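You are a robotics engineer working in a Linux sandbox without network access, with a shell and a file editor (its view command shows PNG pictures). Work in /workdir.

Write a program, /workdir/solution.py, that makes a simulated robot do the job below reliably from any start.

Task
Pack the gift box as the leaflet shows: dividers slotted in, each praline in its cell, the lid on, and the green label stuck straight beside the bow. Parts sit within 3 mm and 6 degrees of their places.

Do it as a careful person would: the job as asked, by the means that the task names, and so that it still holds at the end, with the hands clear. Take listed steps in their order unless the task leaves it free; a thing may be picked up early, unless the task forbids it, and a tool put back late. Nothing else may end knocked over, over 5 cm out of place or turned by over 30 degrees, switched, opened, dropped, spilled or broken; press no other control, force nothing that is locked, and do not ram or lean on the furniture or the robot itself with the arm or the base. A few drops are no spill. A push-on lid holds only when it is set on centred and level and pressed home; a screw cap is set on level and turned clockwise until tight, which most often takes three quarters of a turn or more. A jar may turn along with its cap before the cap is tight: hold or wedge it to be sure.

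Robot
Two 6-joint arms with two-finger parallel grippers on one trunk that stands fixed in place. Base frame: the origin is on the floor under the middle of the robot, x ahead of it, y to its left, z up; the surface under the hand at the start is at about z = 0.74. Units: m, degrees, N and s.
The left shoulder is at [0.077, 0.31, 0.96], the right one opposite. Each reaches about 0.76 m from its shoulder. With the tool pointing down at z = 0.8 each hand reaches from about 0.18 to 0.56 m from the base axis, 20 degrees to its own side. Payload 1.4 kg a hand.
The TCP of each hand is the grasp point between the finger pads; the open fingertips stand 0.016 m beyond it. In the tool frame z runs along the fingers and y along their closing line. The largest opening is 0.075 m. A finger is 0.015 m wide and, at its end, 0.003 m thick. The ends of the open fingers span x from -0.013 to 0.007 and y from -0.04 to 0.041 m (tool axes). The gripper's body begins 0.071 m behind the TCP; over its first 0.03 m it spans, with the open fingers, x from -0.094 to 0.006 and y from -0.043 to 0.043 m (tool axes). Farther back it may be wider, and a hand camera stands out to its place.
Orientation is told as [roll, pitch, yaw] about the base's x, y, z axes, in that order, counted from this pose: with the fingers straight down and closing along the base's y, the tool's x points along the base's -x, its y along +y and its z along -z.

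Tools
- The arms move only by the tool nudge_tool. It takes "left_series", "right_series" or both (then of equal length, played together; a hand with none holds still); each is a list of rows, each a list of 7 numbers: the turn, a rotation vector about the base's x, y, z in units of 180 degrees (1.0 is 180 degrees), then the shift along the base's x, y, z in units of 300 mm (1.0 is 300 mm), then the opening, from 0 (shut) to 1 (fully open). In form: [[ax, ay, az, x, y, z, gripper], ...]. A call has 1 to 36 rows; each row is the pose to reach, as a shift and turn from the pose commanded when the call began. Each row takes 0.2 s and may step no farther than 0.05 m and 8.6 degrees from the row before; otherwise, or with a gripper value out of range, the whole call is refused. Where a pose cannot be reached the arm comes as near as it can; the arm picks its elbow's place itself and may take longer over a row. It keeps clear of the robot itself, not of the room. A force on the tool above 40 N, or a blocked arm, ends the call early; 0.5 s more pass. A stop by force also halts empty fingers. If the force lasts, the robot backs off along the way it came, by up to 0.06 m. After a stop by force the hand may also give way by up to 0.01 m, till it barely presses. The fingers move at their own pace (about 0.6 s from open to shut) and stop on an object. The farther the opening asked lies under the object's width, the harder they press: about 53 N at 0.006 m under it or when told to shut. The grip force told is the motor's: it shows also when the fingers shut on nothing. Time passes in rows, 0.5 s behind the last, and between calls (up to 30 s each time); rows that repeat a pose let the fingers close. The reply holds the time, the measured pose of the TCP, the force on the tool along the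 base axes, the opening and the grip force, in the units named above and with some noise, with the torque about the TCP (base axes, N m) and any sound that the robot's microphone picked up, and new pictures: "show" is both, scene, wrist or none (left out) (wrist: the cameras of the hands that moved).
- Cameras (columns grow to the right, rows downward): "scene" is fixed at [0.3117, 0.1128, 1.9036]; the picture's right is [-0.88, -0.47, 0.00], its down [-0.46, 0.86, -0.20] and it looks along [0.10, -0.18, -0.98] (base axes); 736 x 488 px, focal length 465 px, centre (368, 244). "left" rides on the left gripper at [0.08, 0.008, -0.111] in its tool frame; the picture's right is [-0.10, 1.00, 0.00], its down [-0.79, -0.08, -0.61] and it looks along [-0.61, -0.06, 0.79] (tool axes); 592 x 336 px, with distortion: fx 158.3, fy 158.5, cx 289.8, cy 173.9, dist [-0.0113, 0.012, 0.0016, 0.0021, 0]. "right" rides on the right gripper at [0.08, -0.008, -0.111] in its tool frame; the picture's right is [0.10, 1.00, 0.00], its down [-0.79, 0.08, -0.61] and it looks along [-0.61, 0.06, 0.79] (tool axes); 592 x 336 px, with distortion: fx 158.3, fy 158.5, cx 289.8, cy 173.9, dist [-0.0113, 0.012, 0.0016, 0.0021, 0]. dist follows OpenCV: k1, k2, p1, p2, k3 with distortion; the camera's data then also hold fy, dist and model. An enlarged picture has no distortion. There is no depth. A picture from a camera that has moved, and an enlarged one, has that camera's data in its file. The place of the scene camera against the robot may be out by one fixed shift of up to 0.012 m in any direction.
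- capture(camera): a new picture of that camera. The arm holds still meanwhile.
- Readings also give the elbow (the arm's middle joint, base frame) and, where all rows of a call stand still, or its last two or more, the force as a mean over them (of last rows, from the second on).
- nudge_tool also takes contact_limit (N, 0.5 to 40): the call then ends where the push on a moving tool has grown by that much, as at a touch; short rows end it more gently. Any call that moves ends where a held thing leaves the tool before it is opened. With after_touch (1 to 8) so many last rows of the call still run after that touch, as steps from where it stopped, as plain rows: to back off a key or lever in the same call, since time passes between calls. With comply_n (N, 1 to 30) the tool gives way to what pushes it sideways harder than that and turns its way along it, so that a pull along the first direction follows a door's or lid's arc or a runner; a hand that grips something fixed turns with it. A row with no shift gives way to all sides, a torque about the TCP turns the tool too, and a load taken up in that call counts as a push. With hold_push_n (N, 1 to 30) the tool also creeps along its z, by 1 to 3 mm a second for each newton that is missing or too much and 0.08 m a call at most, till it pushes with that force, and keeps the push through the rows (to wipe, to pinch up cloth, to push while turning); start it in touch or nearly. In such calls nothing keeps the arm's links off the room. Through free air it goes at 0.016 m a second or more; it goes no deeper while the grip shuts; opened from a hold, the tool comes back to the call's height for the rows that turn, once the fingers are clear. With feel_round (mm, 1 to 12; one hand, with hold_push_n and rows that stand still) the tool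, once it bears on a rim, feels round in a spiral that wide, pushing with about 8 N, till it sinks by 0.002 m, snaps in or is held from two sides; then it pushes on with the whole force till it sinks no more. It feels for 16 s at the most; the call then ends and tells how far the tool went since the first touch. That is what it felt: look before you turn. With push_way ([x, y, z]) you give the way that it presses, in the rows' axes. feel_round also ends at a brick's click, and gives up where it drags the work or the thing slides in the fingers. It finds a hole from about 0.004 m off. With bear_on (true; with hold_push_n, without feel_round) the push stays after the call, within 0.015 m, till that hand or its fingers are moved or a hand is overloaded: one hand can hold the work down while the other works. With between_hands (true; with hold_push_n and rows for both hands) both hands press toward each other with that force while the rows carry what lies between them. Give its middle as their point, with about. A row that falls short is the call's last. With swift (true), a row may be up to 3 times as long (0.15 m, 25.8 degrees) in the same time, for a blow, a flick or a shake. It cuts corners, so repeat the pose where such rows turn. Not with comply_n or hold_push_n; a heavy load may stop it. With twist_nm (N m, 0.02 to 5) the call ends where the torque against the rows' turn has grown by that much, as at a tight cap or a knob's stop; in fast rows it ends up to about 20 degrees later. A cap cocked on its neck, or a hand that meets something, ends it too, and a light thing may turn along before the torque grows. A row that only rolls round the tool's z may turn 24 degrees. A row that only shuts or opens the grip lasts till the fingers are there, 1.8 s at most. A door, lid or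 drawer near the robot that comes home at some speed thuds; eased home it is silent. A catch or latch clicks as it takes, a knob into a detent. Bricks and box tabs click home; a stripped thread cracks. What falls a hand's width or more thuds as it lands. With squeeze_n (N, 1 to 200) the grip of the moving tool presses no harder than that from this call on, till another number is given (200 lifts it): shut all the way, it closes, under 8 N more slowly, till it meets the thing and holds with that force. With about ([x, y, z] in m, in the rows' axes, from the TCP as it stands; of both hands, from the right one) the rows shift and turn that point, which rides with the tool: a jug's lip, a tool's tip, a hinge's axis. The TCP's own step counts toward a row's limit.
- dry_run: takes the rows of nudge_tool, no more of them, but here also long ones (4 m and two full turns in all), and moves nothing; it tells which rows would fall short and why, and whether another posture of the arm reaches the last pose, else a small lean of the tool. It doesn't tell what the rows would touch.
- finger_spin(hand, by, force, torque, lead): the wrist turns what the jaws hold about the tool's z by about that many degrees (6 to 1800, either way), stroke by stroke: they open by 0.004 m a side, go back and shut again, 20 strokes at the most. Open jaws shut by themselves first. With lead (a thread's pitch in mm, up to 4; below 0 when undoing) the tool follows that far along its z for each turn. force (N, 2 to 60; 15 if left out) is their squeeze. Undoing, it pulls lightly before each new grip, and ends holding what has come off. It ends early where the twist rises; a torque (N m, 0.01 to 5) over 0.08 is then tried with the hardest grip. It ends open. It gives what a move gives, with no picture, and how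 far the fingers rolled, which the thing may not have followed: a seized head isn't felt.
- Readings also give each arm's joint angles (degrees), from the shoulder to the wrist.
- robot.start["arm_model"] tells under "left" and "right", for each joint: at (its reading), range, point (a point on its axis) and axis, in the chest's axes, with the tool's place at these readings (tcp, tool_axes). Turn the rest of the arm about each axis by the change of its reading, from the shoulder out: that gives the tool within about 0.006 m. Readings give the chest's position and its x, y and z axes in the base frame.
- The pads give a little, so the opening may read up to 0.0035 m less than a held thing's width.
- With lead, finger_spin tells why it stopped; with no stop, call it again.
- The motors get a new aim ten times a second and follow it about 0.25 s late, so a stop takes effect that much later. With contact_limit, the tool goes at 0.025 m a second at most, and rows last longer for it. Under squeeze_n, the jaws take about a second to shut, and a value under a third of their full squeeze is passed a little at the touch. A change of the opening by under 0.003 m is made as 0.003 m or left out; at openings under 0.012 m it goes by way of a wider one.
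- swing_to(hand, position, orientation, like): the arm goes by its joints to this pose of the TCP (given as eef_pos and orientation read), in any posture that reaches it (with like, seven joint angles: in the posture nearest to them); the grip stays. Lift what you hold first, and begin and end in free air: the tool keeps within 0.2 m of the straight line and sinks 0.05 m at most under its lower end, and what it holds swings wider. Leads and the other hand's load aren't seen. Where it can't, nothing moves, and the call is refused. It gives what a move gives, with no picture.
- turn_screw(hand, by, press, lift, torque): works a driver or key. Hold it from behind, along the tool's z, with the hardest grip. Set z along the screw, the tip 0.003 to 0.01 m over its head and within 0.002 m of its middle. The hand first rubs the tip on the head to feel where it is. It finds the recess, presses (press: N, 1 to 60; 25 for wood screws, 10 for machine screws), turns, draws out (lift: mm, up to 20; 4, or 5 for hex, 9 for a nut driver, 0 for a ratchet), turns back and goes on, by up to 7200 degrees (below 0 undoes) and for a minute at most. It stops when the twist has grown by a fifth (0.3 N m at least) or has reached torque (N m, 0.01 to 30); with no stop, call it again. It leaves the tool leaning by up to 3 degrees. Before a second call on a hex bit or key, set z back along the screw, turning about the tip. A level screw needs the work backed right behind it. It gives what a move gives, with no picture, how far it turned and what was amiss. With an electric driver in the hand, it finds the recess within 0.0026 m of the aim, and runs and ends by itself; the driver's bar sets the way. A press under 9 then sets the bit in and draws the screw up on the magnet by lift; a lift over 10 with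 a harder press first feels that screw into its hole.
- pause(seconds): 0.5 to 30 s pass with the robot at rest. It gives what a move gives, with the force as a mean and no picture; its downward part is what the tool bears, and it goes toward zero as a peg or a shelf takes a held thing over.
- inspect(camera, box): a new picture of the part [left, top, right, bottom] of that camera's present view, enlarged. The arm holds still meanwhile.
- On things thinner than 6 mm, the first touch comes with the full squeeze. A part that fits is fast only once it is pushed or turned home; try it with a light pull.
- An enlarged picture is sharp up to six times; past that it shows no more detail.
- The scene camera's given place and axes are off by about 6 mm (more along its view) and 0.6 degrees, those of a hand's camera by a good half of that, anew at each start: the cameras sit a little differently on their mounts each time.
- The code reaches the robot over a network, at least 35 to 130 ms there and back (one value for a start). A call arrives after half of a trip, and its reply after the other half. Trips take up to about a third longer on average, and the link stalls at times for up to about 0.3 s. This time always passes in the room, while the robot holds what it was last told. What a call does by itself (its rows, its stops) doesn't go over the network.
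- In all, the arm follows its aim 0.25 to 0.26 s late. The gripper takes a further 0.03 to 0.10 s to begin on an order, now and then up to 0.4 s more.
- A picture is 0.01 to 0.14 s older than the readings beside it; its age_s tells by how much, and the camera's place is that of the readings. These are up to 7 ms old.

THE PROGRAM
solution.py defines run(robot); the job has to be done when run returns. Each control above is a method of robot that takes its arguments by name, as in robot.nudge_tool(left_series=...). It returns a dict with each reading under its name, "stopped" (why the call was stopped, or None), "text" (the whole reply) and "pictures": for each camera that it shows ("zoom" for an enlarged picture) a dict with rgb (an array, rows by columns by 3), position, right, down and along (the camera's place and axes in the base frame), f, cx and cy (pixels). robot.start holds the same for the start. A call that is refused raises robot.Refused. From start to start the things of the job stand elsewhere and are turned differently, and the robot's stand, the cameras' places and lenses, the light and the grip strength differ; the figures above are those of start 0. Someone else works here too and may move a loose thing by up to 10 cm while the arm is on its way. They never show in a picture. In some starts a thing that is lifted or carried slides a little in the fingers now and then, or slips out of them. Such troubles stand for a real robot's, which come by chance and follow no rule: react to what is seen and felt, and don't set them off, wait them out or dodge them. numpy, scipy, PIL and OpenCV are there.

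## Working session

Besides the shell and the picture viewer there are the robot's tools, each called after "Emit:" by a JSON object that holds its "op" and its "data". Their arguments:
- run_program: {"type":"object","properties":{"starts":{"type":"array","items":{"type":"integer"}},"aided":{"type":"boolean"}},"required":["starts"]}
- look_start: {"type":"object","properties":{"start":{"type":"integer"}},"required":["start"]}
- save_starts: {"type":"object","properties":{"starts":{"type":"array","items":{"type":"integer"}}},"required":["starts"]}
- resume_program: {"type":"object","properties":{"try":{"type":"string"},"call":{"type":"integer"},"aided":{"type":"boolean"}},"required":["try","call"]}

Start 0 reads:
time_s: 0.0
left_eef_pos: [0.2681, 0.4529, 0.9562]
left_orientation: [-0.2, 0.6, 0.6]
left_ft_force: [0.3, 0.9, -0.1]
left_torque: [0.03, -0.03, 0.03]
left_opening: 0.0751
left_finger_force: 0.0
left_joint angles: [-31.3, 5.9, 0.0, 103.9, 70.9, 90.1, -30.7]
left_elbow: [0.0999, 0.3239, 1.2229]
right_eef_pos: [0.3015, -0.1386, 1.0037]
right_orientation: [0.5, 0.4, 0.6]
right_ft_force: [-0.2, 0.6, 1.0]
right_torque: [-0.01, -0.01, 0.0]
right_opening: 0.0751
right_finger_force: 0.1
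right_joint angles: [29.3, 12.6, 0.0, 85.2, 82.3, 89.4, 28.7]
right_elbow: [0.128, -0.2621, 1.218]
chest position: [0.0001, 0.0001, 0.96]
chest axes: [[1.0, 0.0, 0.0], [0.0, 1.0, 0.0], [0.0, 0.0, 1.0]]
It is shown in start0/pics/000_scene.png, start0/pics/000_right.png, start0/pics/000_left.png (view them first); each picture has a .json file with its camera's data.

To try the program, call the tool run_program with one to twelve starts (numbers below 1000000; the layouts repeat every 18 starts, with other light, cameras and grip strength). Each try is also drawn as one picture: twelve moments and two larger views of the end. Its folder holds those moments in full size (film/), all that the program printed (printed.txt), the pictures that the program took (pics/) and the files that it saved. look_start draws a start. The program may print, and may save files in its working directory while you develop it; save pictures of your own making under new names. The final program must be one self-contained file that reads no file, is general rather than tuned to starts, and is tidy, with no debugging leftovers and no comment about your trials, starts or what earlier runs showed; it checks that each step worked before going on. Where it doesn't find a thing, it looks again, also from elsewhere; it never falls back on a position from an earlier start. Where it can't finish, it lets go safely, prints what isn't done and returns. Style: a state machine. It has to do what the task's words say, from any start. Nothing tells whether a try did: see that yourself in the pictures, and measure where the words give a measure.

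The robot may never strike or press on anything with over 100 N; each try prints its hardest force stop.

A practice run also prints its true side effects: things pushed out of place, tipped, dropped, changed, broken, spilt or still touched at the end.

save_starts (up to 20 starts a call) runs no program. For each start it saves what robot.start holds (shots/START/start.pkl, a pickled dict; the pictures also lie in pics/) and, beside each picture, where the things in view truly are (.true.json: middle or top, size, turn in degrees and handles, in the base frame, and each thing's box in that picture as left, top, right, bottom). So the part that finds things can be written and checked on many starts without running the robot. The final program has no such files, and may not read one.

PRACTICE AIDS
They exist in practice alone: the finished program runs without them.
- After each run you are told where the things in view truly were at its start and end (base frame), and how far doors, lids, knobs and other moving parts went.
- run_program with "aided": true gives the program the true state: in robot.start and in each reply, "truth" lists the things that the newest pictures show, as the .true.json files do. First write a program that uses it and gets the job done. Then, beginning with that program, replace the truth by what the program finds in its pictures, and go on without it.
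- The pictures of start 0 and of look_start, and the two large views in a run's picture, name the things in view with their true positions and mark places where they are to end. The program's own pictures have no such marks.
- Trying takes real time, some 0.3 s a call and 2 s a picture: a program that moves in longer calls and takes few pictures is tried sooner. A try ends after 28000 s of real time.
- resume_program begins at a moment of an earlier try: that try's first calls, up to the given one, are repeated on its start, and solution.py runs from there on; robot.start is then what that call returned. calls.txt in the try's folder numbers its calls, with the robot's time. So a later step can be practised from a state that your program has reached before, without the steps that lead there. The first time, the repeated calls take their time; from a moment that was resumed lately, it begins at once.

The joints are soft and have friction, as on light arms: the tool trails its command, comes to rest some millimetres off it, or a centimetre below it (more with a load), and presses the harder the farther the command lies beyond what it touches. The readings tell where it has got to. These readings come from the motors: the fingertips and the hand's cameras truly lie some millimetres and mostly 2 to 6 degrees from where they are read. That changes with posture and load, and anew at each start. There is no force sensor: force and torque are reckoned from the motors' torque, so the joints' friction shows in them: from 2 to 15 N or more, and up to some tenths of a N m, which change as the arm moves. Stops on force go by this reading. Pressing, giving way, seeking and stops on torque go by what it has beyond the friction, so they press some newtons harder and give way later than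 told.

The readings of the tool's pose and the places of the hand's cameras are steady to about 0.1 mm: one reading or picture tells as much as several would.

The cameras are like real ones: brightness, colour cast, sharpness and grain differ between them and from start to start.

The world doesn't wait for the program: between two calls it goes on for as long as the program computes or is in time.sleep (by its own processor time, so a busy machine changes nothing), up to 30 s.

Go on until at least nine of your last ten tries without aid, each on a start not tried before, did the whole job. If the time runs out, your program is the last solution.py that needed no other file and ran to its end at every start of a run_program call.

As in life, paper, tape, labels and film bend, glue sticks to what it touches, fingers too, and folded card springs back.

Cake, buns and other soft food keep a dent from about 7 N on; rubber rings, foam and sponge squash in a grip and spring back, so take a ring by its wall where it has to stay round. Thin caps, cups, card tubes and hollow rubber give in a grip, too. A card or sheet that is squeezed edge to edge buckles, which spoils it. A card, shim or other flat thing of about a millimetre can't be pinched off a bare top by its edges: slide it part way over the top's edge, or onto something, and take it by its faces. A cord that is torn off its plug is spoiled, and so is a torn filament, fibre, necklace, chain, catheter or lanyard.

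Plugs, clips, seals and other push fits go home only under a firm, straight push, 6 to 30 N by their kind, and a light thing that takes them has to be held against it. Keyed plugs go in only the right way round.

```bash
cd /workdir; ls -laR . | head -50; cat start0/pics/*.json; nproc; free -g; python3 -c "import sys, numpy, scipy, cv2, PIL; print(sys.version, numpy.__version__, scipy.__version__, cv2.__version__, PIL.__version__)"
```

```text
.:
total 16
drwxr-xr-x  4 agent agent 4096 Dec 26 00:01 .
drwxr-xr-x 22 root  root  4096 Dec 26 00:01 ..
drwxr-xr-x  2 agent agent 4096 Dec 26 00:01 pics
drwxr-xr-x  3 agent agent 4096 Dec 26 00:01 start0

./pics:
total 8
drwxr-xr-x 2 agent agent 4096 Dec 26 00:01 .
drwxr-xr-x 4 agent agent 4096 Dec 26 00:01 ..

./start0:
total 12
drwxr-xr-x 3 agent agent 4096 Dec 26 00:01 .
drwxr-xr-x 4 agent agent 4096 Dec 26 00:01 ..
drwxr-xr-x 2 agent agent 4096 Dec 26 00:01 pics

./start0/pics:
total 1112
drwxr-xr-x 2 agent agent   4096 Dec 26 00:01 .
drwxr-xr-x 3 agent agent   4096 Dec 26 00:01 ..
-rw-r--r-- 1 agent agent    274 Jan  1  1970 000_left.json
-rw-r--r-- 1 agent agent 310257 Jan  1  1970 000_left.png
-rw-r--r-- 1 agent agent    276 Jan  1  1970 000_right.json
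-rw-r--r-- 1 agent agent 241401 Jan  1  1970 000_right.png
-rw-r--r-- 1 agent agent    198 Jan  1  1970 000_scene.json
-rw-r--r-- 1 agent agent 564845 Jan  1  1970 000_scene.png
{"position": [0.1887, 0.4596, 1.0678], "right": [0.0869, 0.9962, -0.004], "down": [0.7941, -0.0669, 0.6041], "along": [0.6015, -0.0557, -0.797], "f": 158.3, "cx": 289.8, "cy": 173.9, "fy": 158.5, "dist": [-0.0113, 0.012, 0.0016, 0.0021, 0], "model": "radial", "age_s": 0.09}{"position": [0.2218, -0.1482, 1.1151], "right": [-0.1078, 0.9942, 0.0096], "down": [0.7902, 0.0798, 0.6076], "along": [0.6032, 0.0731, -0.7942], "f": 158.3, "cx": 289.8, "cy": 173.9, "fy": 158.5, "dist": [-0.0113, 0.012, 0.0016, 0.0021, 0], "model": "radial", "age_s": 0.084}{"position": [0.3117, 0.1128, 1.9036], "right": [-0.8806, -0.4738, 0.0], "down": [-0.4642, 0.8627, -0.2005], "along": [0.095, -0.1765, -0.9797], "f": 465.1, "cx": 368.0, "cy": 244.0, "age_s": 0.077}2
               total        used        free      shared  buff/cache   available
Mem:               3           0           3           0           0           3
Swap:              0           0           0
3.13.15 (main, Aug  5 2026, 12:25:43) [GCC 15.3.0] 2.3.5 1.16.1 4.12.0 12.3.0
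```

View /workdir/start0/pics/000_scene.png

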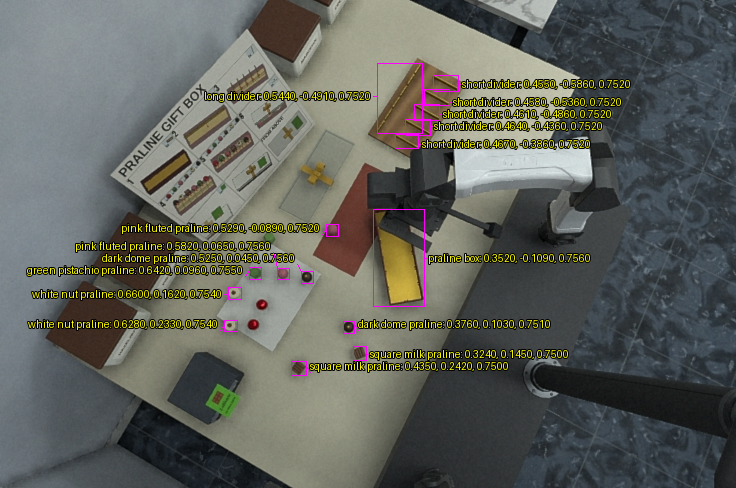

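View /workdir/start0/pics/000_right.png

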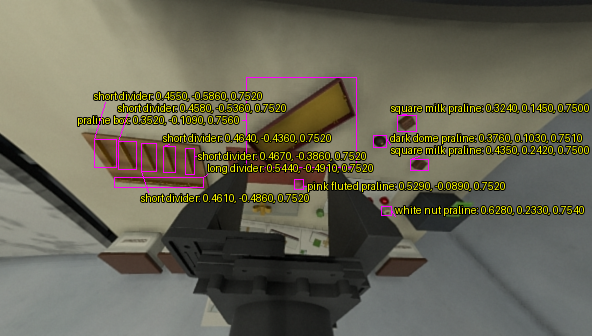

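View /workdir/start0/pics/000_left.png

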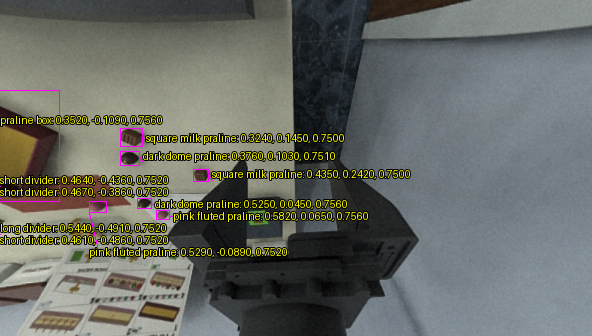

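Emit:
{"op": "save_starts", "data": {"starts": [0,1,2,3,4,5,6,7,8,9,10,11,12,13,14,15,16,17]}}

```text
shots/0: start.pkl, pics/000_scene.true.json, pics/000_right.true.json, pics/000_left.true.json
shots/1: start.pkl, pics/000_scene.true.json, pics/000_right.true.json, pics/000_left.true.json
shots/2: start.pkl, pics/000_scene.true.json, pics/000_right.true.json, pics/000_left.true.json
shots/3: start.pkl, pics/000_scene.true.json, pics/000_right.true.json, pics/000_left.true.json
shots/4: start.pkl, pics/000_scene.true.json, pics/000_right.true.json, pics/000_left.true.json
shots/5: start.pkl, pics/000_scene.true.json, pics/000_right.true.json, pics/000_left.true.json
shots/6: start.pkl, pics/000_scene.true.json, pics/000_right.true.json, pics/000_left.true.json
shots/7: start.pkl, pics/000_scene.true.json, pics/000_right.true.json, pics/000_left.true.json
shots/8: start.pkl, pics/000_scene.true.json, pics/000_right.true.json, pics/000_left.true.json
shots/9: start.pkl, pics/000_scene.true.json, pics/000_right.true.json, pics/000_left.true.json
shots/10: start.pkl, pics/000_scene.true.json, pics/000_right.true.json, pics/000_left.true.json
shots/11: start.pkl, pics/000_scene.true.json, pics/000_right.true.json, pics/000_left.true.json
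shots/12: start.pkl, pics/000_scene.true.json, pics/000_right.true.json, pics/000_left.true.json
shots/13: start.pkl, pics/000_scene.true.json, pics/000_right.true.json, pics/000_left.true.json
shots/14: start.pkl, pics/000_scene.true.json, pics/000_right.true.json, pics/000_left.true.json
shots/15: start.pkl, pics/000_scene.true.json, pics/000_right.true.json, pics/000_left.true.json
shots/16: start.pkl, pics/000_scene.true.json, pics/000_right.true.json, pics/000_left.true.json
shots/17: start.pkl, pics/000_scene.true.json, pics/000_right.true.json, pics/000_left.true.json
```

Emit:
{"op": "look_start", "data": {"start": 1}}

```text
time_s: 0.0
left_eef_pos: [0.2781, 0.4387, 0.956]
left_orientation: [0.0, 1.1, 0.5]
left_ft_force: [0.2, 0.2, -0.6]
left_torque: [0.01, -0.03, -0.03]
left_opening: 0.075
left_finger_force: 0.1
left_joint angles: [-27.7, 6.5, 0.0, 103.4, 71.1, 90.5, -27.2]
left_elbow: [0.1039, 0.323, 1.2221]
right_eef_pos: [0.3277, -0.219, 0.9573]
right_orientation: [0.4, 0.1, 0.4]
right_ft_force: [0.2, -0.1, -0.2]
right_torque: [-0.04, -0.02, 0.03]
right_opening: 0.075
right_finger_force: 0.1
right_joint angles: [14.4, 11.1, 0.0, 97.5, 71.3, 89.6, 14.0]
right_elbow: [0.129, -0.2821, 1.2189]
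chest position: [0.0001, 0.0, 0.9602]
chest axes: [[1.0, 0.0, 0.0], [0.0, 1.0, 0.0], [0.0, 0.0, 1.0]]
pictures: runs/002_start1/pics/000_scene.png, runs/002_start1/pics/000_right.png, runs/002_start1/pics/000_left.png
```

```bash
cd /workdir; ls -R shots/0 runs; python3 - <<'E'
import pickle,json
s=pickle.load(open('shots/0/start.pkl','rb'))
for k,v in s.items():
    if k=='pictures':
        for c,p in v.items(): print(c,{a:(b.shape if a=='rgb' else b) for a,b in p.items()})
    else: print(k,':',v)
E
cat shots/0/pics/000_scene.true.json
```

```text
runs:
002_start1

runs/002_start1:
pics

runs/002_start1/pics:
000_left.json
000_left.png
000_right.json
000_right.png
000_scene.json
000_scene.png

shots/0:
pics
start.pkl

shots/0/pics:
000_left.json
000_left.png
000_left.true.json
000_right.json
000_right.png
000_right.true.json
000_scene.json
000_scene.png
000_scene.true.json
stopped : None
text : time_s: 0.0
left_eef_pos: [0.2681, 0.4529, 0.9562]
left_orientation: [-0.2, 0.6, 0.6]
left_ft_force: [0.3, 0.9, -0.1]
left_torque: [0.03, -0.03, 0.03]
left_opening: 0.0751
left_finger_force: 0.0
left_joint angles: [-31.3, 5.9, 0.0, 103.9, 70.9, 90.1, -30.7]
left_elbow: [0.0999, 0.3239, 1.2229]
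right_eef_pos: [0.3015, -0.1386, 1.0037]
right_orientation: [0.5, 0.4, 0.6]
right_ft_force: [-0.2, 0.6, 1.0]
right_torque: [-0.01, -0.01, 0.0]
right_opening: 0.0751
right_finger_force: 0.1
right_joint angles: [29.3, 12.6, 0.0, 85.2, 82.3, 89.4, 28.7]
right_elbow: [0.128, -0.2621, 1.218]
chest position: [0.0001, 0.0001, 0.96]
chest axes: [[1.0, 0.0, 0.0], [0.0, 1.0, 0.0], [0.0, 0.0, 1.0]]
time_s : 0.0
left_eef_pos : [0.2681, 0.4529, 0.9562]
left_orientation : [-0.2, 0.6, 0.6]
left_ft_force : [0.3, 0.9, -0.1]
left_torque : [0.03, -0.03, 0.03]
left_opening : 0.0751
left_finger_force : 0.0
left_joint angles : [-31.3, 5.9, 0.0, 103.9, 70.9, 90.1, -30.7]
left_elbow : [0.0999, 0.3239, 1.2229]
right_eef_pos : [0.3015, -0.1386, 1.0037]
right_orientation : [0.5, 0.4, 0.6]
right_ft_force : [-0.2, 0.6, 1.0]
right_torque : [-0.01, -0.01, 0.0]
right_opening : 0.0751
right_finger_force : 0.1
right_joint angles : [29.3, 12.6, 0.0, 85.2, 82.3, 89.4, 28.7]
right_elbow : [0.128, -0.2621, 1.218]
chest position : [0.0001, 0.0001, 0.96]
chest axes : [[1.0, 0.0, 0.0], [0.0, 1.0, 0.0], [0.0, 0.0, 1.0]]
scene {'position': array([0.3117, 0.1128, 1.9036]), 'right': array([-0.8806, -0.4738,  0.    ]), 'down': array([-0.4642,  0.8627, -0.2005]), 'along': array([ 0.095 , -0.1765, -0.9797]), 'f': 465.1, 'cx': 368.0, 'cy': 244.0, 'age_s': 0.077, 'rgb': (488, 736, 3)}
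right {'position': array([ 0.2218, -0.1482,  1.1151]), 'right': array([-0.1078,  0.9942,  0.0096]), 'down': array([0.7902, 0.0798, 0.6076]), 'along': array([ 0.6032,  0.0731, -0.7942]), 'f': 158.3, 'cx': 289.8, 'cy': 173.9, 'fy': 158.5, 'dist': array([-0.0113,  0.012 ,  0.0016,  0.0021,  0.    ]), 'model': 'radial', 'age_s': 0.084, 'rgb': (336, 592, 3)}
left {'position': array([0.1887, 0.4596, 1.0678]), 'right': array([ 0.0869,  0.9962, -0.004 ]), 'down': array([ 0.7941, -0.0669,  0.6041]), 'along': array([ 0.6015, -0.0557, -0.797 ]), 'f': 158.3, 'cx': 289.8, 'cy': 173.9, 'fy': 158.5, 'dist': array([-0.0113,  0.012 ,  0.0016,  0.0021,  0.    ]), 'model': 'radial', 'age_s': 0.09, 'rgb': (336, 592, 3)}
arm_model : {'left': {'at': [-31.26, 5.89, 0.0, 103.9, 70.87, 90.14, -30.67], 'range': [[-148.0, 173.0], [-88.0, 118.0], [0.0, 0.0], [2.0, 175.0], [-88.0, 88.0], [2.0, 178.0], [-118.0, 118.0]], 'point': [[0.06, 0.3, -0.0409], [0.0771, 0.3104, 0.0], [0.0771, 0.3104, 0.0], [0.1003, 0.3244, 0.2626], [0.3147, 0.4546, 0.2361], [0.3477, 0.4746, 0.1617], [0.3136, 0.454, 0.1268]], 'axis': [[0.0, 0.0, -1.0], [-0.5188, 0.8549, 0.0], [0.0, 0.0, 0.0], [-0.5188, 0.8549, 0.0], [-0.5188, 0.8549, 0.0], [0.8548, 0.5188, -0.0115], [0.0111, 0.0039, 0.9999]], 'slides': [False, False, False, False, False, False, False], 'tcp': [0.2681, 0.453, -0.0037], 'tool_axes': [[-0.9999, -0.0102, 0.0111], [-0.0102, 0.9999, -0.0038], [-0.0111, -0.0039, -0.9999]]}, 'right': {'at': [29.26, 12.6, 0.0, 85.23, 82.29, 89.39, 28.68], 'range': [[-148.0, 173.0], [-88.0, 118.0], [0.0, 0.0], [2.0, 175.0], [-88.0, 88.0], [2.0, 178.0], [-118.0, 118.0]], 'point': [[0.06, -0.3, -0.0409], [0.0774, -0.2902, 0.0], [0.0774, -0.2902, 0.0], [0.1277, -0.2621, 0.2576], [0.3466, -0.1394, 0.2837], [0.3809, -0.1202, 0.2096], [0.3462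, -0.1392, 0.1744]], 'axis': [[0.0, 0.0, 1.0], [-0.4887, 0.8724, 0.0], [0.0, 0.0, 0.0], [-0.4887, 0.8724, 0.0], [-0.4887, 0.8724, 0.0], [-0.8724, -0.4887, 0.0021], [-0.0071, 0.0083, -0.9999]], 'slides': [False, False, False, False, False, False, False], 'tcp': [0.3013, -0.1386, 0.0437], 'tool_axes': [[-0.9999, -0.0102, 0.007], [-0.0101, 0.9999, 0.0083], [-0.0071, 0.0083, -0.9999]]}}
{"time_s": 0.0, "things": [{"name": "praline box", "centre": [0.352, -0.109, 0.756], "size": [0.239, 0.082, 0.03], "yaw": -53.0, "tilt": 0, "foot_top_z": [0.74, 0.771], "box": [373, 209, 424, 306]}, {"name": "long divider", "centre": [0.544, -0.491, 0.752], "size": [0.232, 0.002, 0.016], "yaw": -93.0, "tilt": 0, "foot_top_z": [0.744, 0.76], "box": [377, 63, 422, 133]}, {"name": "short divider", "centre": [0.467, -0.386, 0.752], "size": [0.075, 0.002, 0.016], "yaw": -3.0, "tilt": 0, "foot_top_z": [0.744, 0.76], "box": [395, 134, 418, 148]}, {"name": "short divider", "centre": [0.464, -0.436, 0.752], "size": [0.075, 0.002, 0.016], "yaw": -3.0, "tilt": 0, "foot_top_z": [0.744, 0.76], "box": [405, 119, 430, 135]}, {"name": "short divider", "centre": [0.461, -0.486, 0.752], "size": [0.075, 0.002, 0.016], "yaw": -3.0, "tilt": 0, "foot_top_z": [0.744, 0.76], "box": [414, 104, 439, 120]}, {"name": "short divider", "centre": [0.458, -0.536, 0.752], "size": [0.075, 0.002, 0.016], "yaw": -3.0, "tilt": 0, "foot_top_z": [0.744, 0.76], "box": [424, 89, 449, 105]}, {"name": "short divider", "centre": [0.455, -0.586, 0.752], "size": [0.075, 0.002, 0.016], "yaw": -3.0, "tilt": 0, "foot_top_z": [0.744, 0.76], "box": [433, 75, 458, 91]}, {"name": "dark dome praline", "centre": [0.376, 0.103, 0.751], "size": [0.027, 0.027, 0.022], "yaw": 37.0, "tilt": 0, "foot_top_z": [0.74, 0.761], "box": [343, 321, 354, 333]},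 {"name": "dark dome praline", "centre": [0.525, 0.045, 0.756], "size": [0.027, 0.027, 0.022], "yaw": -93.0, "tilt": 0, "foot_top_z": [0.745, 0.766], "box": [301, 271, 313, 283]}, {"name": "white nut praline", "centre": [0.628, 0.233, 0.754], "size": [0.027, 0.027, 0.018], "yaw": 90.0, "tilt": 0, "foot_top_z": [0.745, 0.763], "box": [224, 320, 237, 331]}, {"name": "white nut praline", "centre": [0.66, 0.162, 0.754], "size": [0.027, 0.027, 0.018], "yaw": 39.0, "tilt": 0, "foot_top_z": [0.745, 0.763], "box": [228, 287, 241, 299]}, {"name": "square milk praline", "centre": [0.435, 0.242, 0.75], "size": [0.025, 0.025, 0.02], "yaw": 81.0, "tilt": 0, "foot_top_z": [0.74, 0.76], "box": [291, 361, 306, 375]}, {"name": "square milk praline", "centre": [0.324, 0.145, 0.75], "size": [0.025, 0.025, 0.02], "yaw": -130.0, "tilt": 0, "foot_top_z": [0.74, 0.76], "box": [353, 346, 366, 360]}, {"name": "pink fluted praline", "centre": [0.582, 0.065, 0.756], "size": [0.027, 0.027, 0.022], "yaw": 94.0, "tilt": 0, "foot_top_z": [0.745, 0.766], "box": [277, 268, 289, 279]}, {"name": "pink fluted praline", "centre": [0.529, -0.089, 0.752], "size": [0.027, 0.027, 0.022], "yaw": -64.0, "tilt": 0, "foot_top_z": [0.741, 0.763], "box": [326, 224, 338, 236]}, {"name": "green pistachio praline", "centre": [0.642, 0.096, 0.755], "size": [0.025, 0.029, 0.02], "yaw": -93.0, "tilt": 0, "foot_top_z": [0.745, 0.765], "box": [249, 267, 261, 279]}]}
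```

View /workdir/runs/002_start1/pics/000_scene.png

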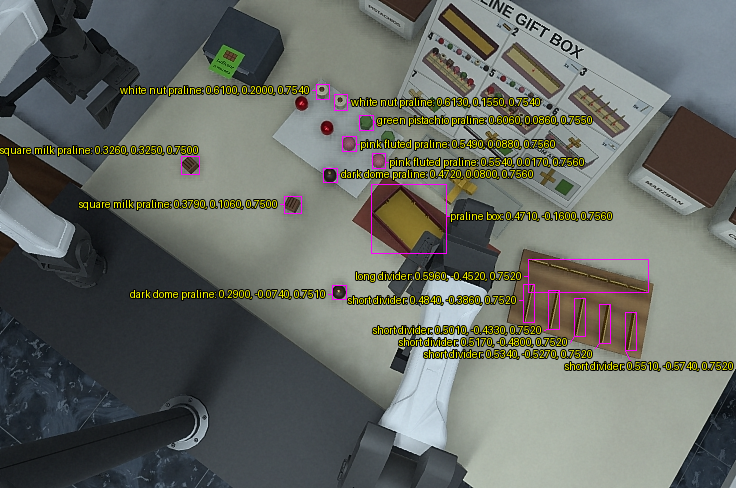

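```bash
cd /workdir; mkdir -p tmp; python3 - <<'E'
import pickle,json,numpy as np,cv2
ims=[]
for i in range(18):
    s=pickle.load(open(f'shots/{i}/start.pkl','rb'))
    p=s['pictures']['scene']
    im=p['rgb'][:,:,::-1].copy()
    cv2.putText(im,str(i),(10,30),0,1,(0,255,255),2)
    ims.append(im)
    print(i,p['position'],p['along'],p['right'],p['f'],p['rgb'].shape, s['pictures']['left']['f'],s['pictures']['left']['rgb'].shape, s['chest position'], s['left_eef_pos'],s['right_eef_pos'])
for k in range(3):
    a=ims[k*6:k*6+6]
    cv2.imwrite(f'tmp/all{k}.png',np.vstack([np.hstack(a[j*2:j*2+2]) for j in range(3)]))
names=set()
for i in range(18):
    for c in ['scene','left','right']:
        for t in json.load(open(f'shots/{i}/pics/000_{c}.true.json'))['things']:
            names.add((t['name'],tuple(t['size'])))
for n in sorted(names): print(n)
E
```

```text
0 [0.3117 0.1128 1.9036] [ 0.095  -0.1765 -0.9797] [-0.8806 -0.4738  0.    ] 465.1 (488, 736, 3) 158.3 (336, 592, 3) [0.0001, 0.0001, 0.96] [0.2681, 0.4529, 0.9562] [0.3015, -0.1386, 1.0037]
1 [ 0.2056 -0.2004  1.8756] [ 0.1696  0.1193 -0.9783] [ 0.5754 -0.8179  0.    ] 571.0 (488, 736, 3) 158.3 (336, 592, 3) [0.0001, 0.0, 0.9602] [0.2781, 0.4387, 0.956] [0.3277, -0.219, 0.9573]
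2 [ 0.1    -0.3741  2.1728] [ 0.2127  0.2184 -0.9524] [ 0.7164 -0.6977  0.    ] 670.4 (488, 736, 3) 158.3 (336, 592, 3) [0.0002, 0.0001, 0.9599] [0.2668, 0.4525, 0.9548] [0.2887, -0.1651, 1.0154]
3 [-0.0526  0.5865  1.9792] [ 0.3194 -0.4514 -0.8332] [-0.8163 -0.5777  0.    ] 669.1 (488, 736, 3) 158.3 (336, 592, 3) [-0.0, 0.0001, 0.9601] [0.2748, 0.4442, 0.9931] [0.3009, -0.142, 0.9576]
4 [ 0.2941 -0.0453  1.908 ] [ 0.183  -0.0748 -0.9803] [-0.3781 -0.9258  0.    ] 595.1 (488, 736, 3) 158.3 (336, 592, 3) [0.0, -0.0001, 0.9601] [0.2679, 0.452, 0.9561] [0.3069, -0.1257, 1.0016]
5 [ 0.3958 -0.8516  1.4177] [ 0.0688  0.7352 -0.6743] [ 0.9957 -0.0931  0.    ] 557.7 (488, 736, 3) 158.3 (336, 592, 3) [0.0001, -0.0, 0.96] [0.3546, 0.1755, 0.9584] [0.3145, -0.1067, 0.9586]
6 [ 0.2723 -0.0469  1.869 ] [ 0.141   0.0446 -0.989 ] [ 0.3015 -0.9535  0.    ] 572.2 (488, 736, 3) 158.3 (336, 592, 3) [-0.0001, 0.0, 0.9601] [0.2733, 0.4456, 0.9994] [0.2964, -0.1506, 0.9901]
7 [0.2512 0.1443 1.8634] [ 0.2012 -0.1484 -0.9682] [-0.5935 -0.8048  0.    ] 552.7 (488, 736, 3) 158.3 (336, 592, 3) [0.0001, 0.0, 0.9601] [0.2348, 0.4926, 0.9769] [0.2842, -0.4276, 0.9555]
8 [-0.0372 -0.8628  1.1558] [ 0.6211  0.7089 -0.3342] [ 0.7522 -0.659   0.    ] 670.4 (488, 736, 3) 158.3 (336, 592, 3) [-0.0001, 0.0001, 0.9602] [0.2669, 0.4584, 0.9553] [0.3405, -0.1969, 0.9588]
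9 [ 0.2212 -0.226   1.8631] [ 0.1705  0.1387 -0.9755] [ 0.631  -0.7758  0.    ] 502.2 (488, 736, 3) 158.3 (336, 592, 3) [0.0001, -0.0001, 0.96] [0.2594, 0.4667, 0.9549] [0.2985, -0.1479, 0.9825]
10 [ 0.0498 -0.0225  2.1955] [ 0.2685 -0.0089 -0.9632] [-0.0331 -0.9995  0.    ] 670.4 (488, 736, 3) 158.3 (336, 592, 3) [0.0001, -0.0001, 0.96] [0.2482, 0.4812, 1.007] [0.3136, -0.105, 0.9587]
11 [ 0.0917 -0.0133  2.2009] [ 0.2518 -0.0222 -0.9675] [-0.088  -0.9961  0.    ] 670.4 (488, 736, 3) 158.3 (336, 592, 3) [-0.0, 0.0, 0.9602] [0.2746, 0.4392, 0.9558] [0.2798, -0.1809, 1.0033]
12 [ 0.0834 -0.3027  2.1608] [ 0.2     0.1721 -0.9646] [ 0.6522 -0.758   0.    ] 642.7 (488, 736, 3) 158.3 (336, 592, 3) [-0.0001, 0.0001, 0.96] [0.3418, 0.1986, 0.9579] [0.3036, -0.1326, 0.9848]
13 [ 0.175  -0.3521  2.1472] [ 0.2217  0.25   -0.9425] [ 0.7482 -0.6635  0.    ] 670.4 (488, 736, 3) 158.3 (336, 592, 3) [0.0, 0.0, 0.9601] [0.3273, 0.2229, 0.9878] [0.2917, -0.4139, 1.0002]
14 [0.2276 0.0655 1.8795] [ 0.1526 -0.0721 -0.9857] [-0.427  -0.9042  0.    ] 574.7 (488, 736, 3) 158.3 (336, 592, 3) [-0.0, -0.0, 0.9599] [0.2497, 0.4808, 0.9558] [0.2721, -0.4469, 0.9558]
15 [-0.0638 -0.1653  2.156 ] [ 0.3615  0.0708 -0.9297] [ 0.1923 -0.9813  0.    ] 670.4 (488, 736, 3) 158.3 (336, 592, 3) [-0.0001, 0.0001, 0.9602] [0.2571, 0.4704, 0.9799] [0.3114, -0.1184, 0.9879]
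16 [ 0.0557 -0.1424  1.8628] [ 0.3789  0.0426 -0.9244] [ 0.1117 -0.9937  0.    ] 670.4 (488, 736, 3) 158.3 (336, 592, 3) [0.0001, 0.0002, 0.9601] [0.3123, 0.5356, 0.9589] [0.2686, -0.4519, 0.9562]
17 [ 0.1285 -0.3832  2.1644] [ 0.1878  0.1623 -0.9687] [ 0.654  -0.7565  0.    ] 670.4 (488, 736, 3) 158.3 (336, 592, 3) [-0.0001, -0.0001, 0.9601] [0.3224, 0.0937, 0.9584] [0.3205, -0.2289, 0.958]
('dark dome praline', (0.027, 0.027, 0.022))
('green pistachio praline', (0.025, 0.029, 0.02))
('long divider', (0.232, 0.002, 0.016))
('pink fluted praline', (0.027, 0.027, 0.022))
('praline box', (0.239, 0.082, 0.03))
('short divider', (0.075, 0.002, 0.016))
('square milk praline', (0.025, 0.025, 0.02))
('white nut praline', (0.027, 0.027, 0.018))
```

View /workdir/tmp/all0.png

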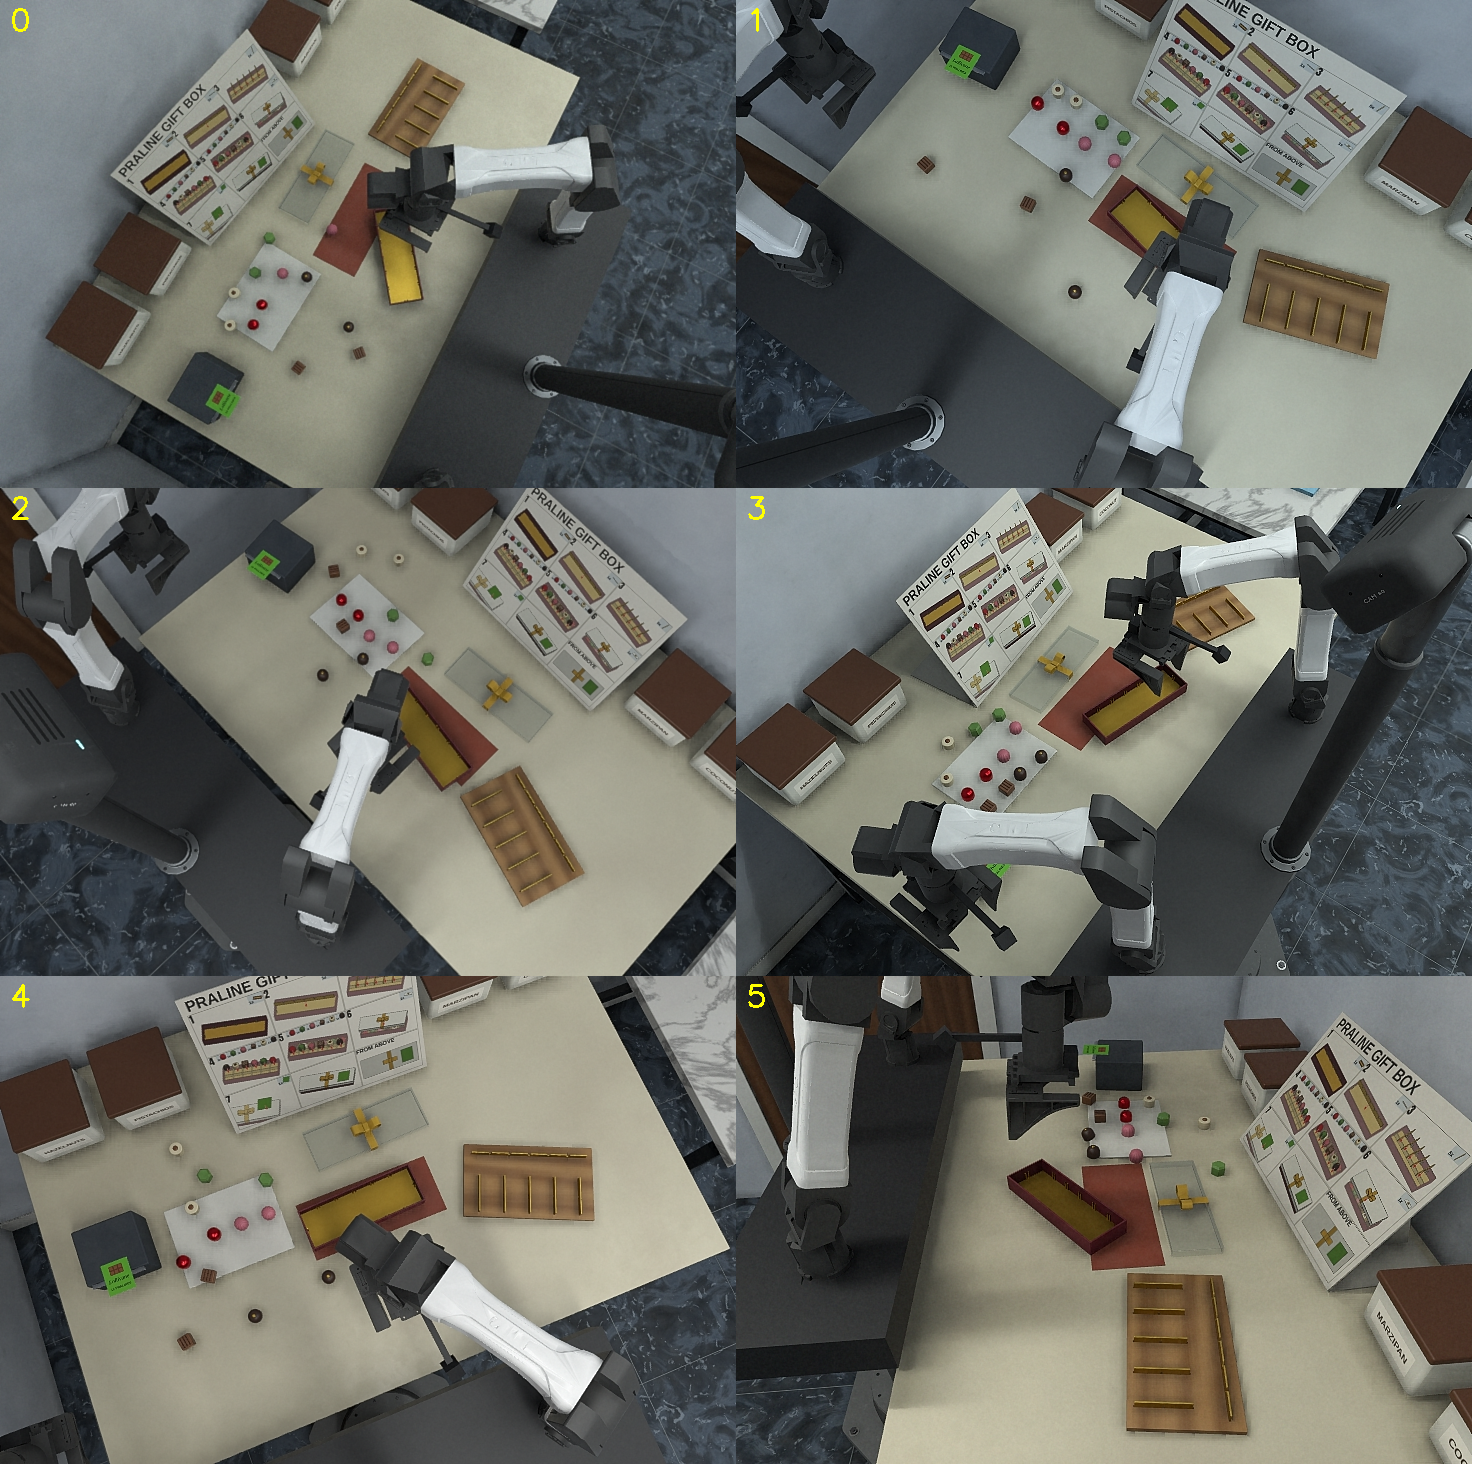

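View /workdir/tmp/all1.png

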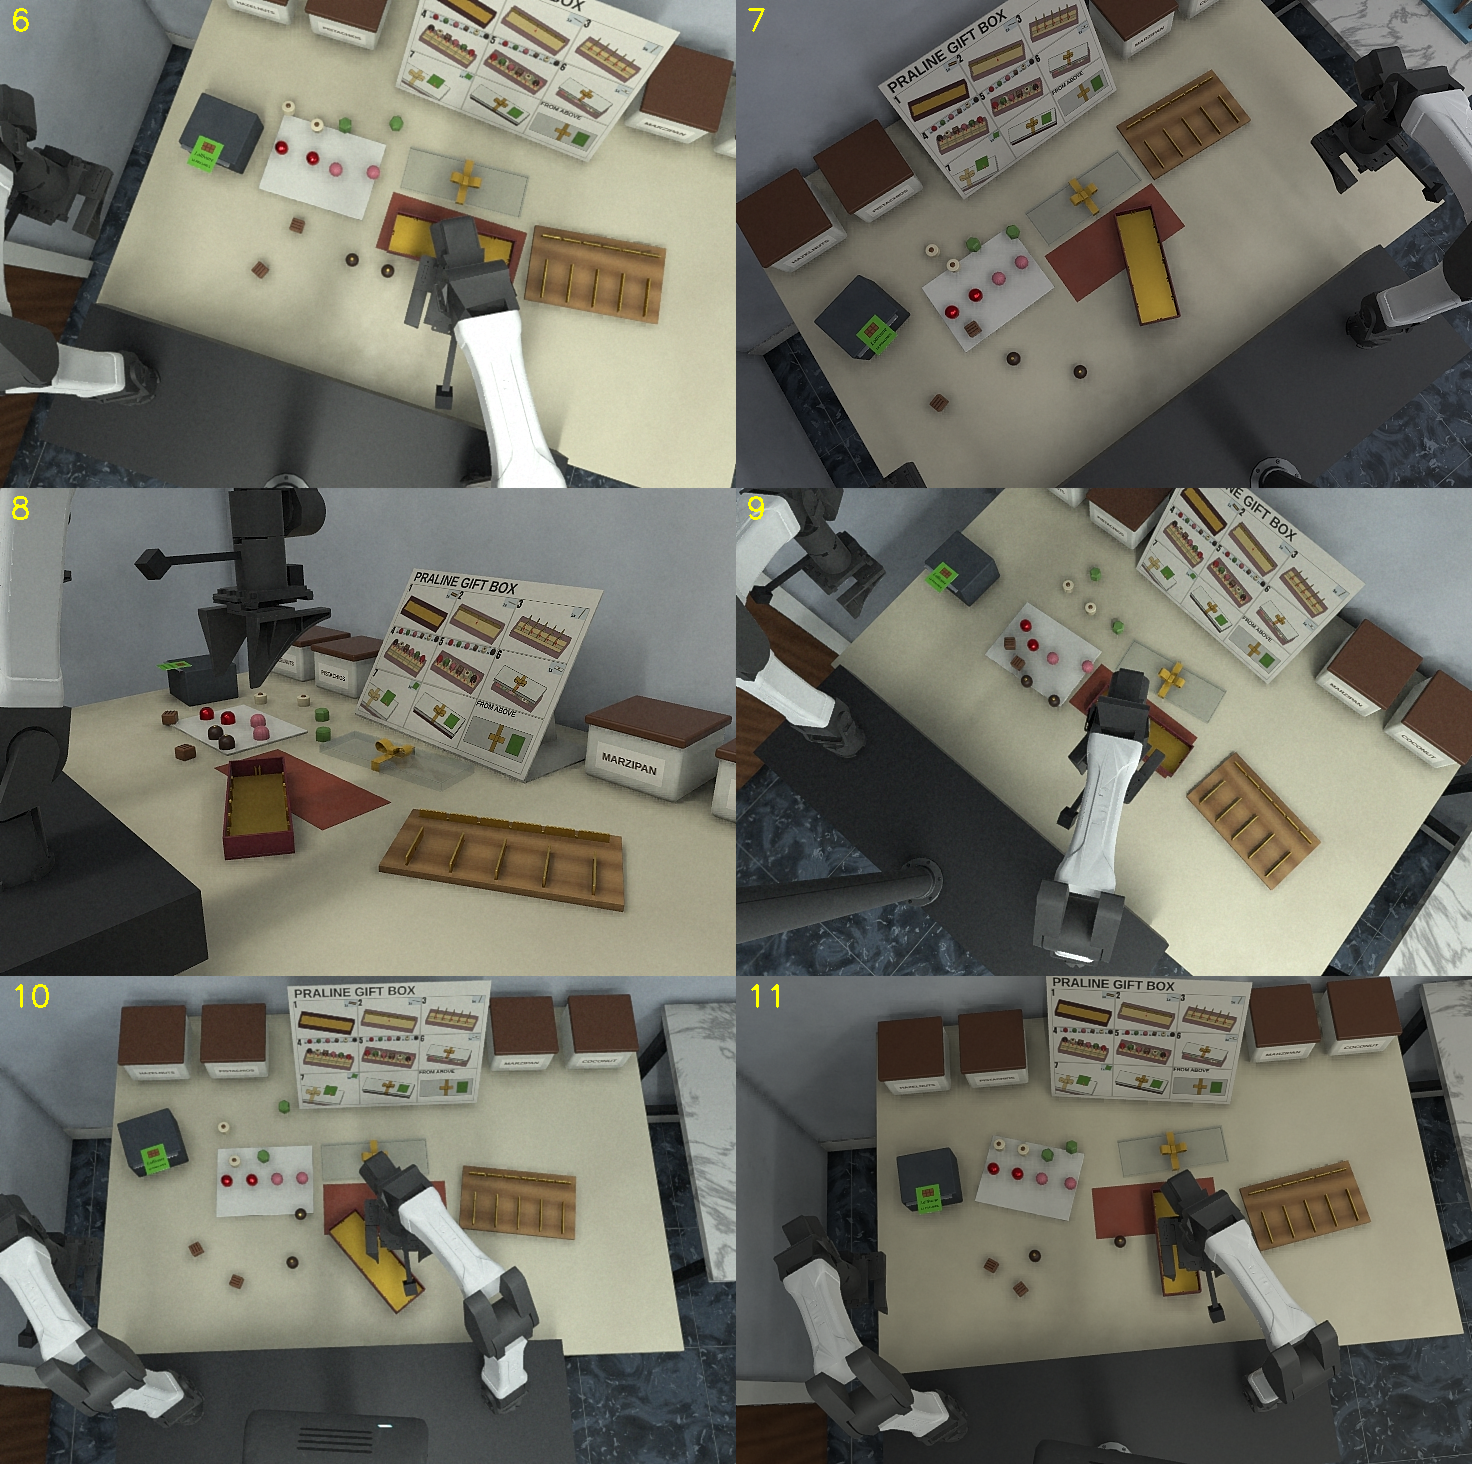

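View /workdir/tmp/all2.png

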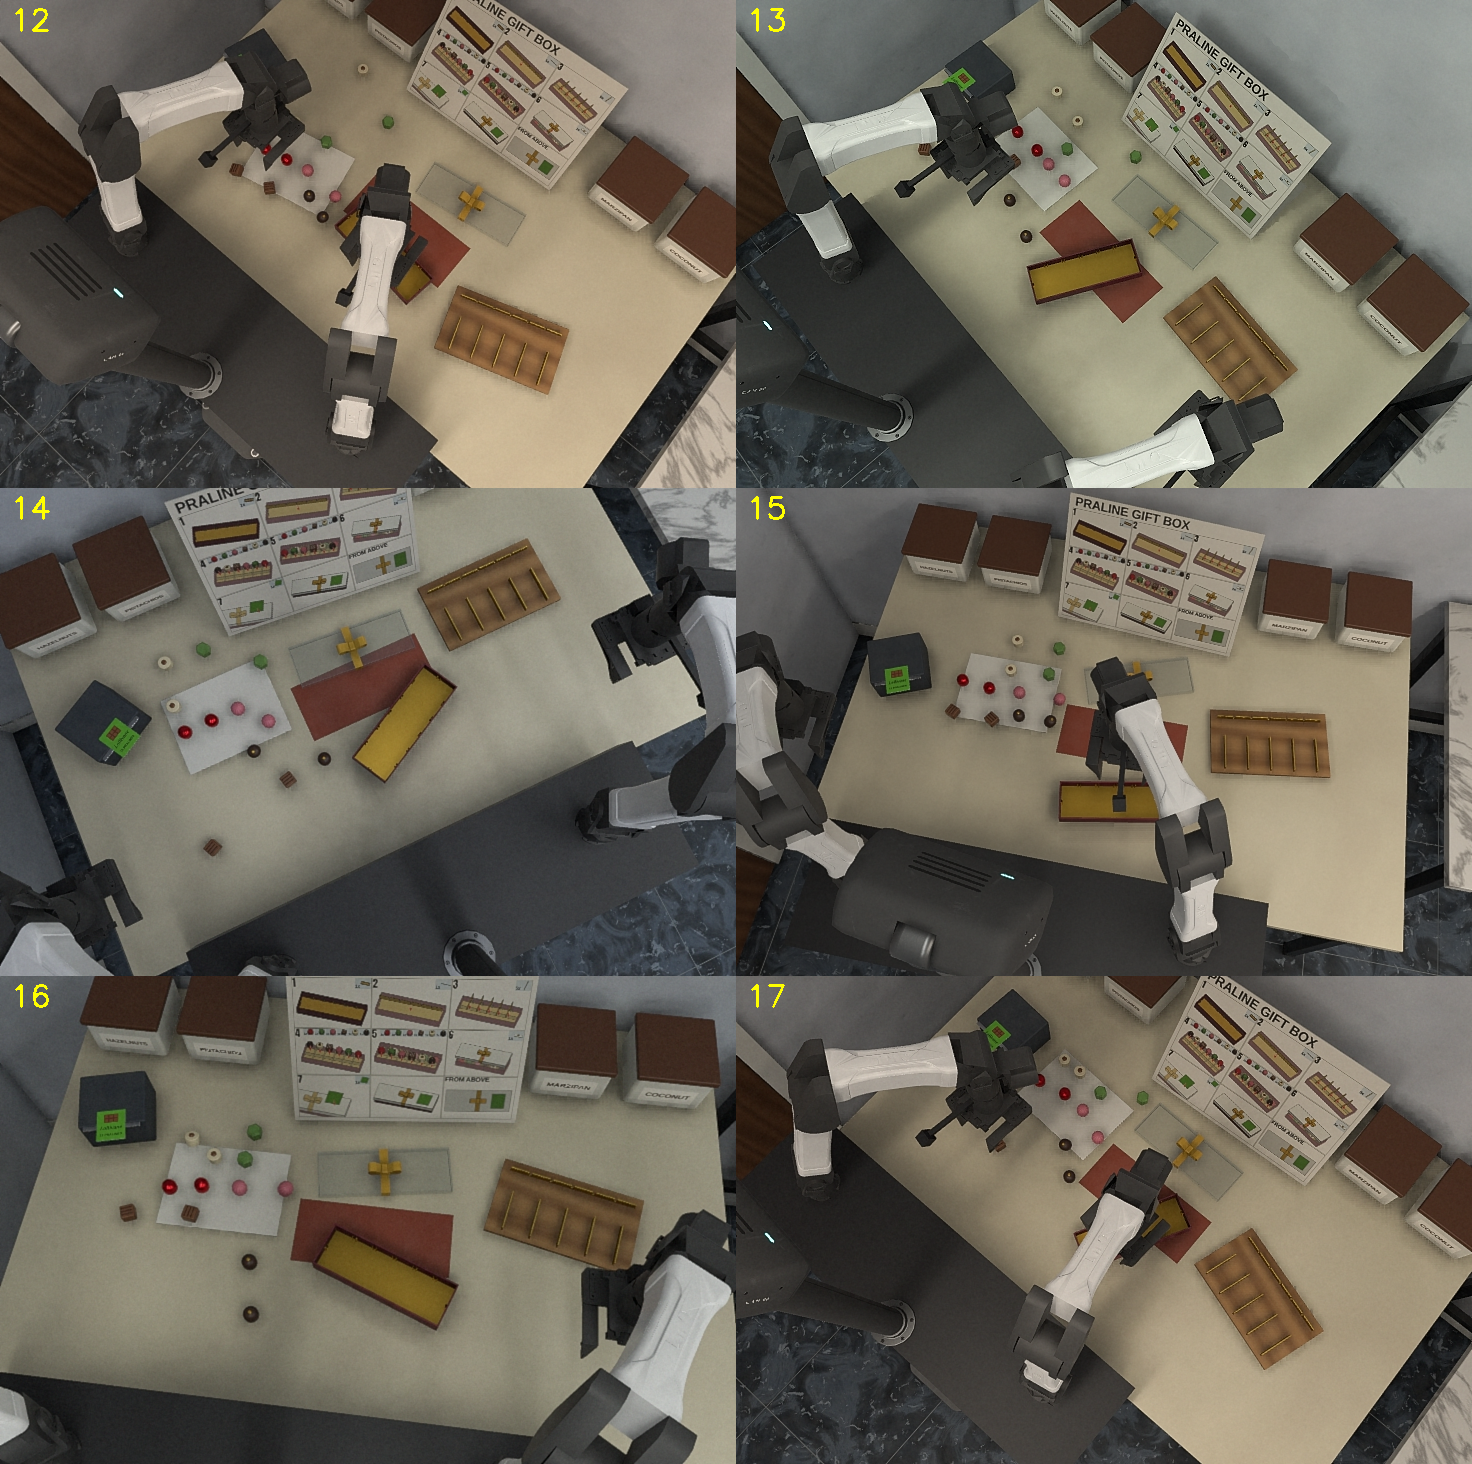

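```bash
cd /workdir; cat > solution.py <<'E'
import numpy as np, cv2, pickle
def run(robot):
    print({k:v for k,v in robot.start.items() if k=='truth'})
    print([m for m in dir(robot) if not m.startswith('__')])
    def z(name, box, cam='scene'):
        r=robot.inspect(camera=cam, box=box)
        p=r['pictures']['zoom']
        print(name,{a:(b.shape if a=='rgb' else b) for a,b in p.items()})
        print(r['text'])
        if 'truth' in r: print([t for t in r['truth']])
        cv2.imwrite(name+'.png',p['rgb'][:,:,::-1])
    z('leaf',[285,0,525,150])
    z('l1',[285,0,405,75])
    z('l2',[400,0,525,75])
    z('l4',[285,45,405,110])
    z('l5',[365,45,465,110])
    z('l7',[285,85,405,150])
    z('l8',[400,85,525,150])
    z('box',[300,240,470,360])
    z('lid',[305,150,465,240])
    z('rack',[480,175,650,300])
    z('label',[70,85,180,180])
    z('pral',[150,140,300,265])
E
```

```text
(no output)
```

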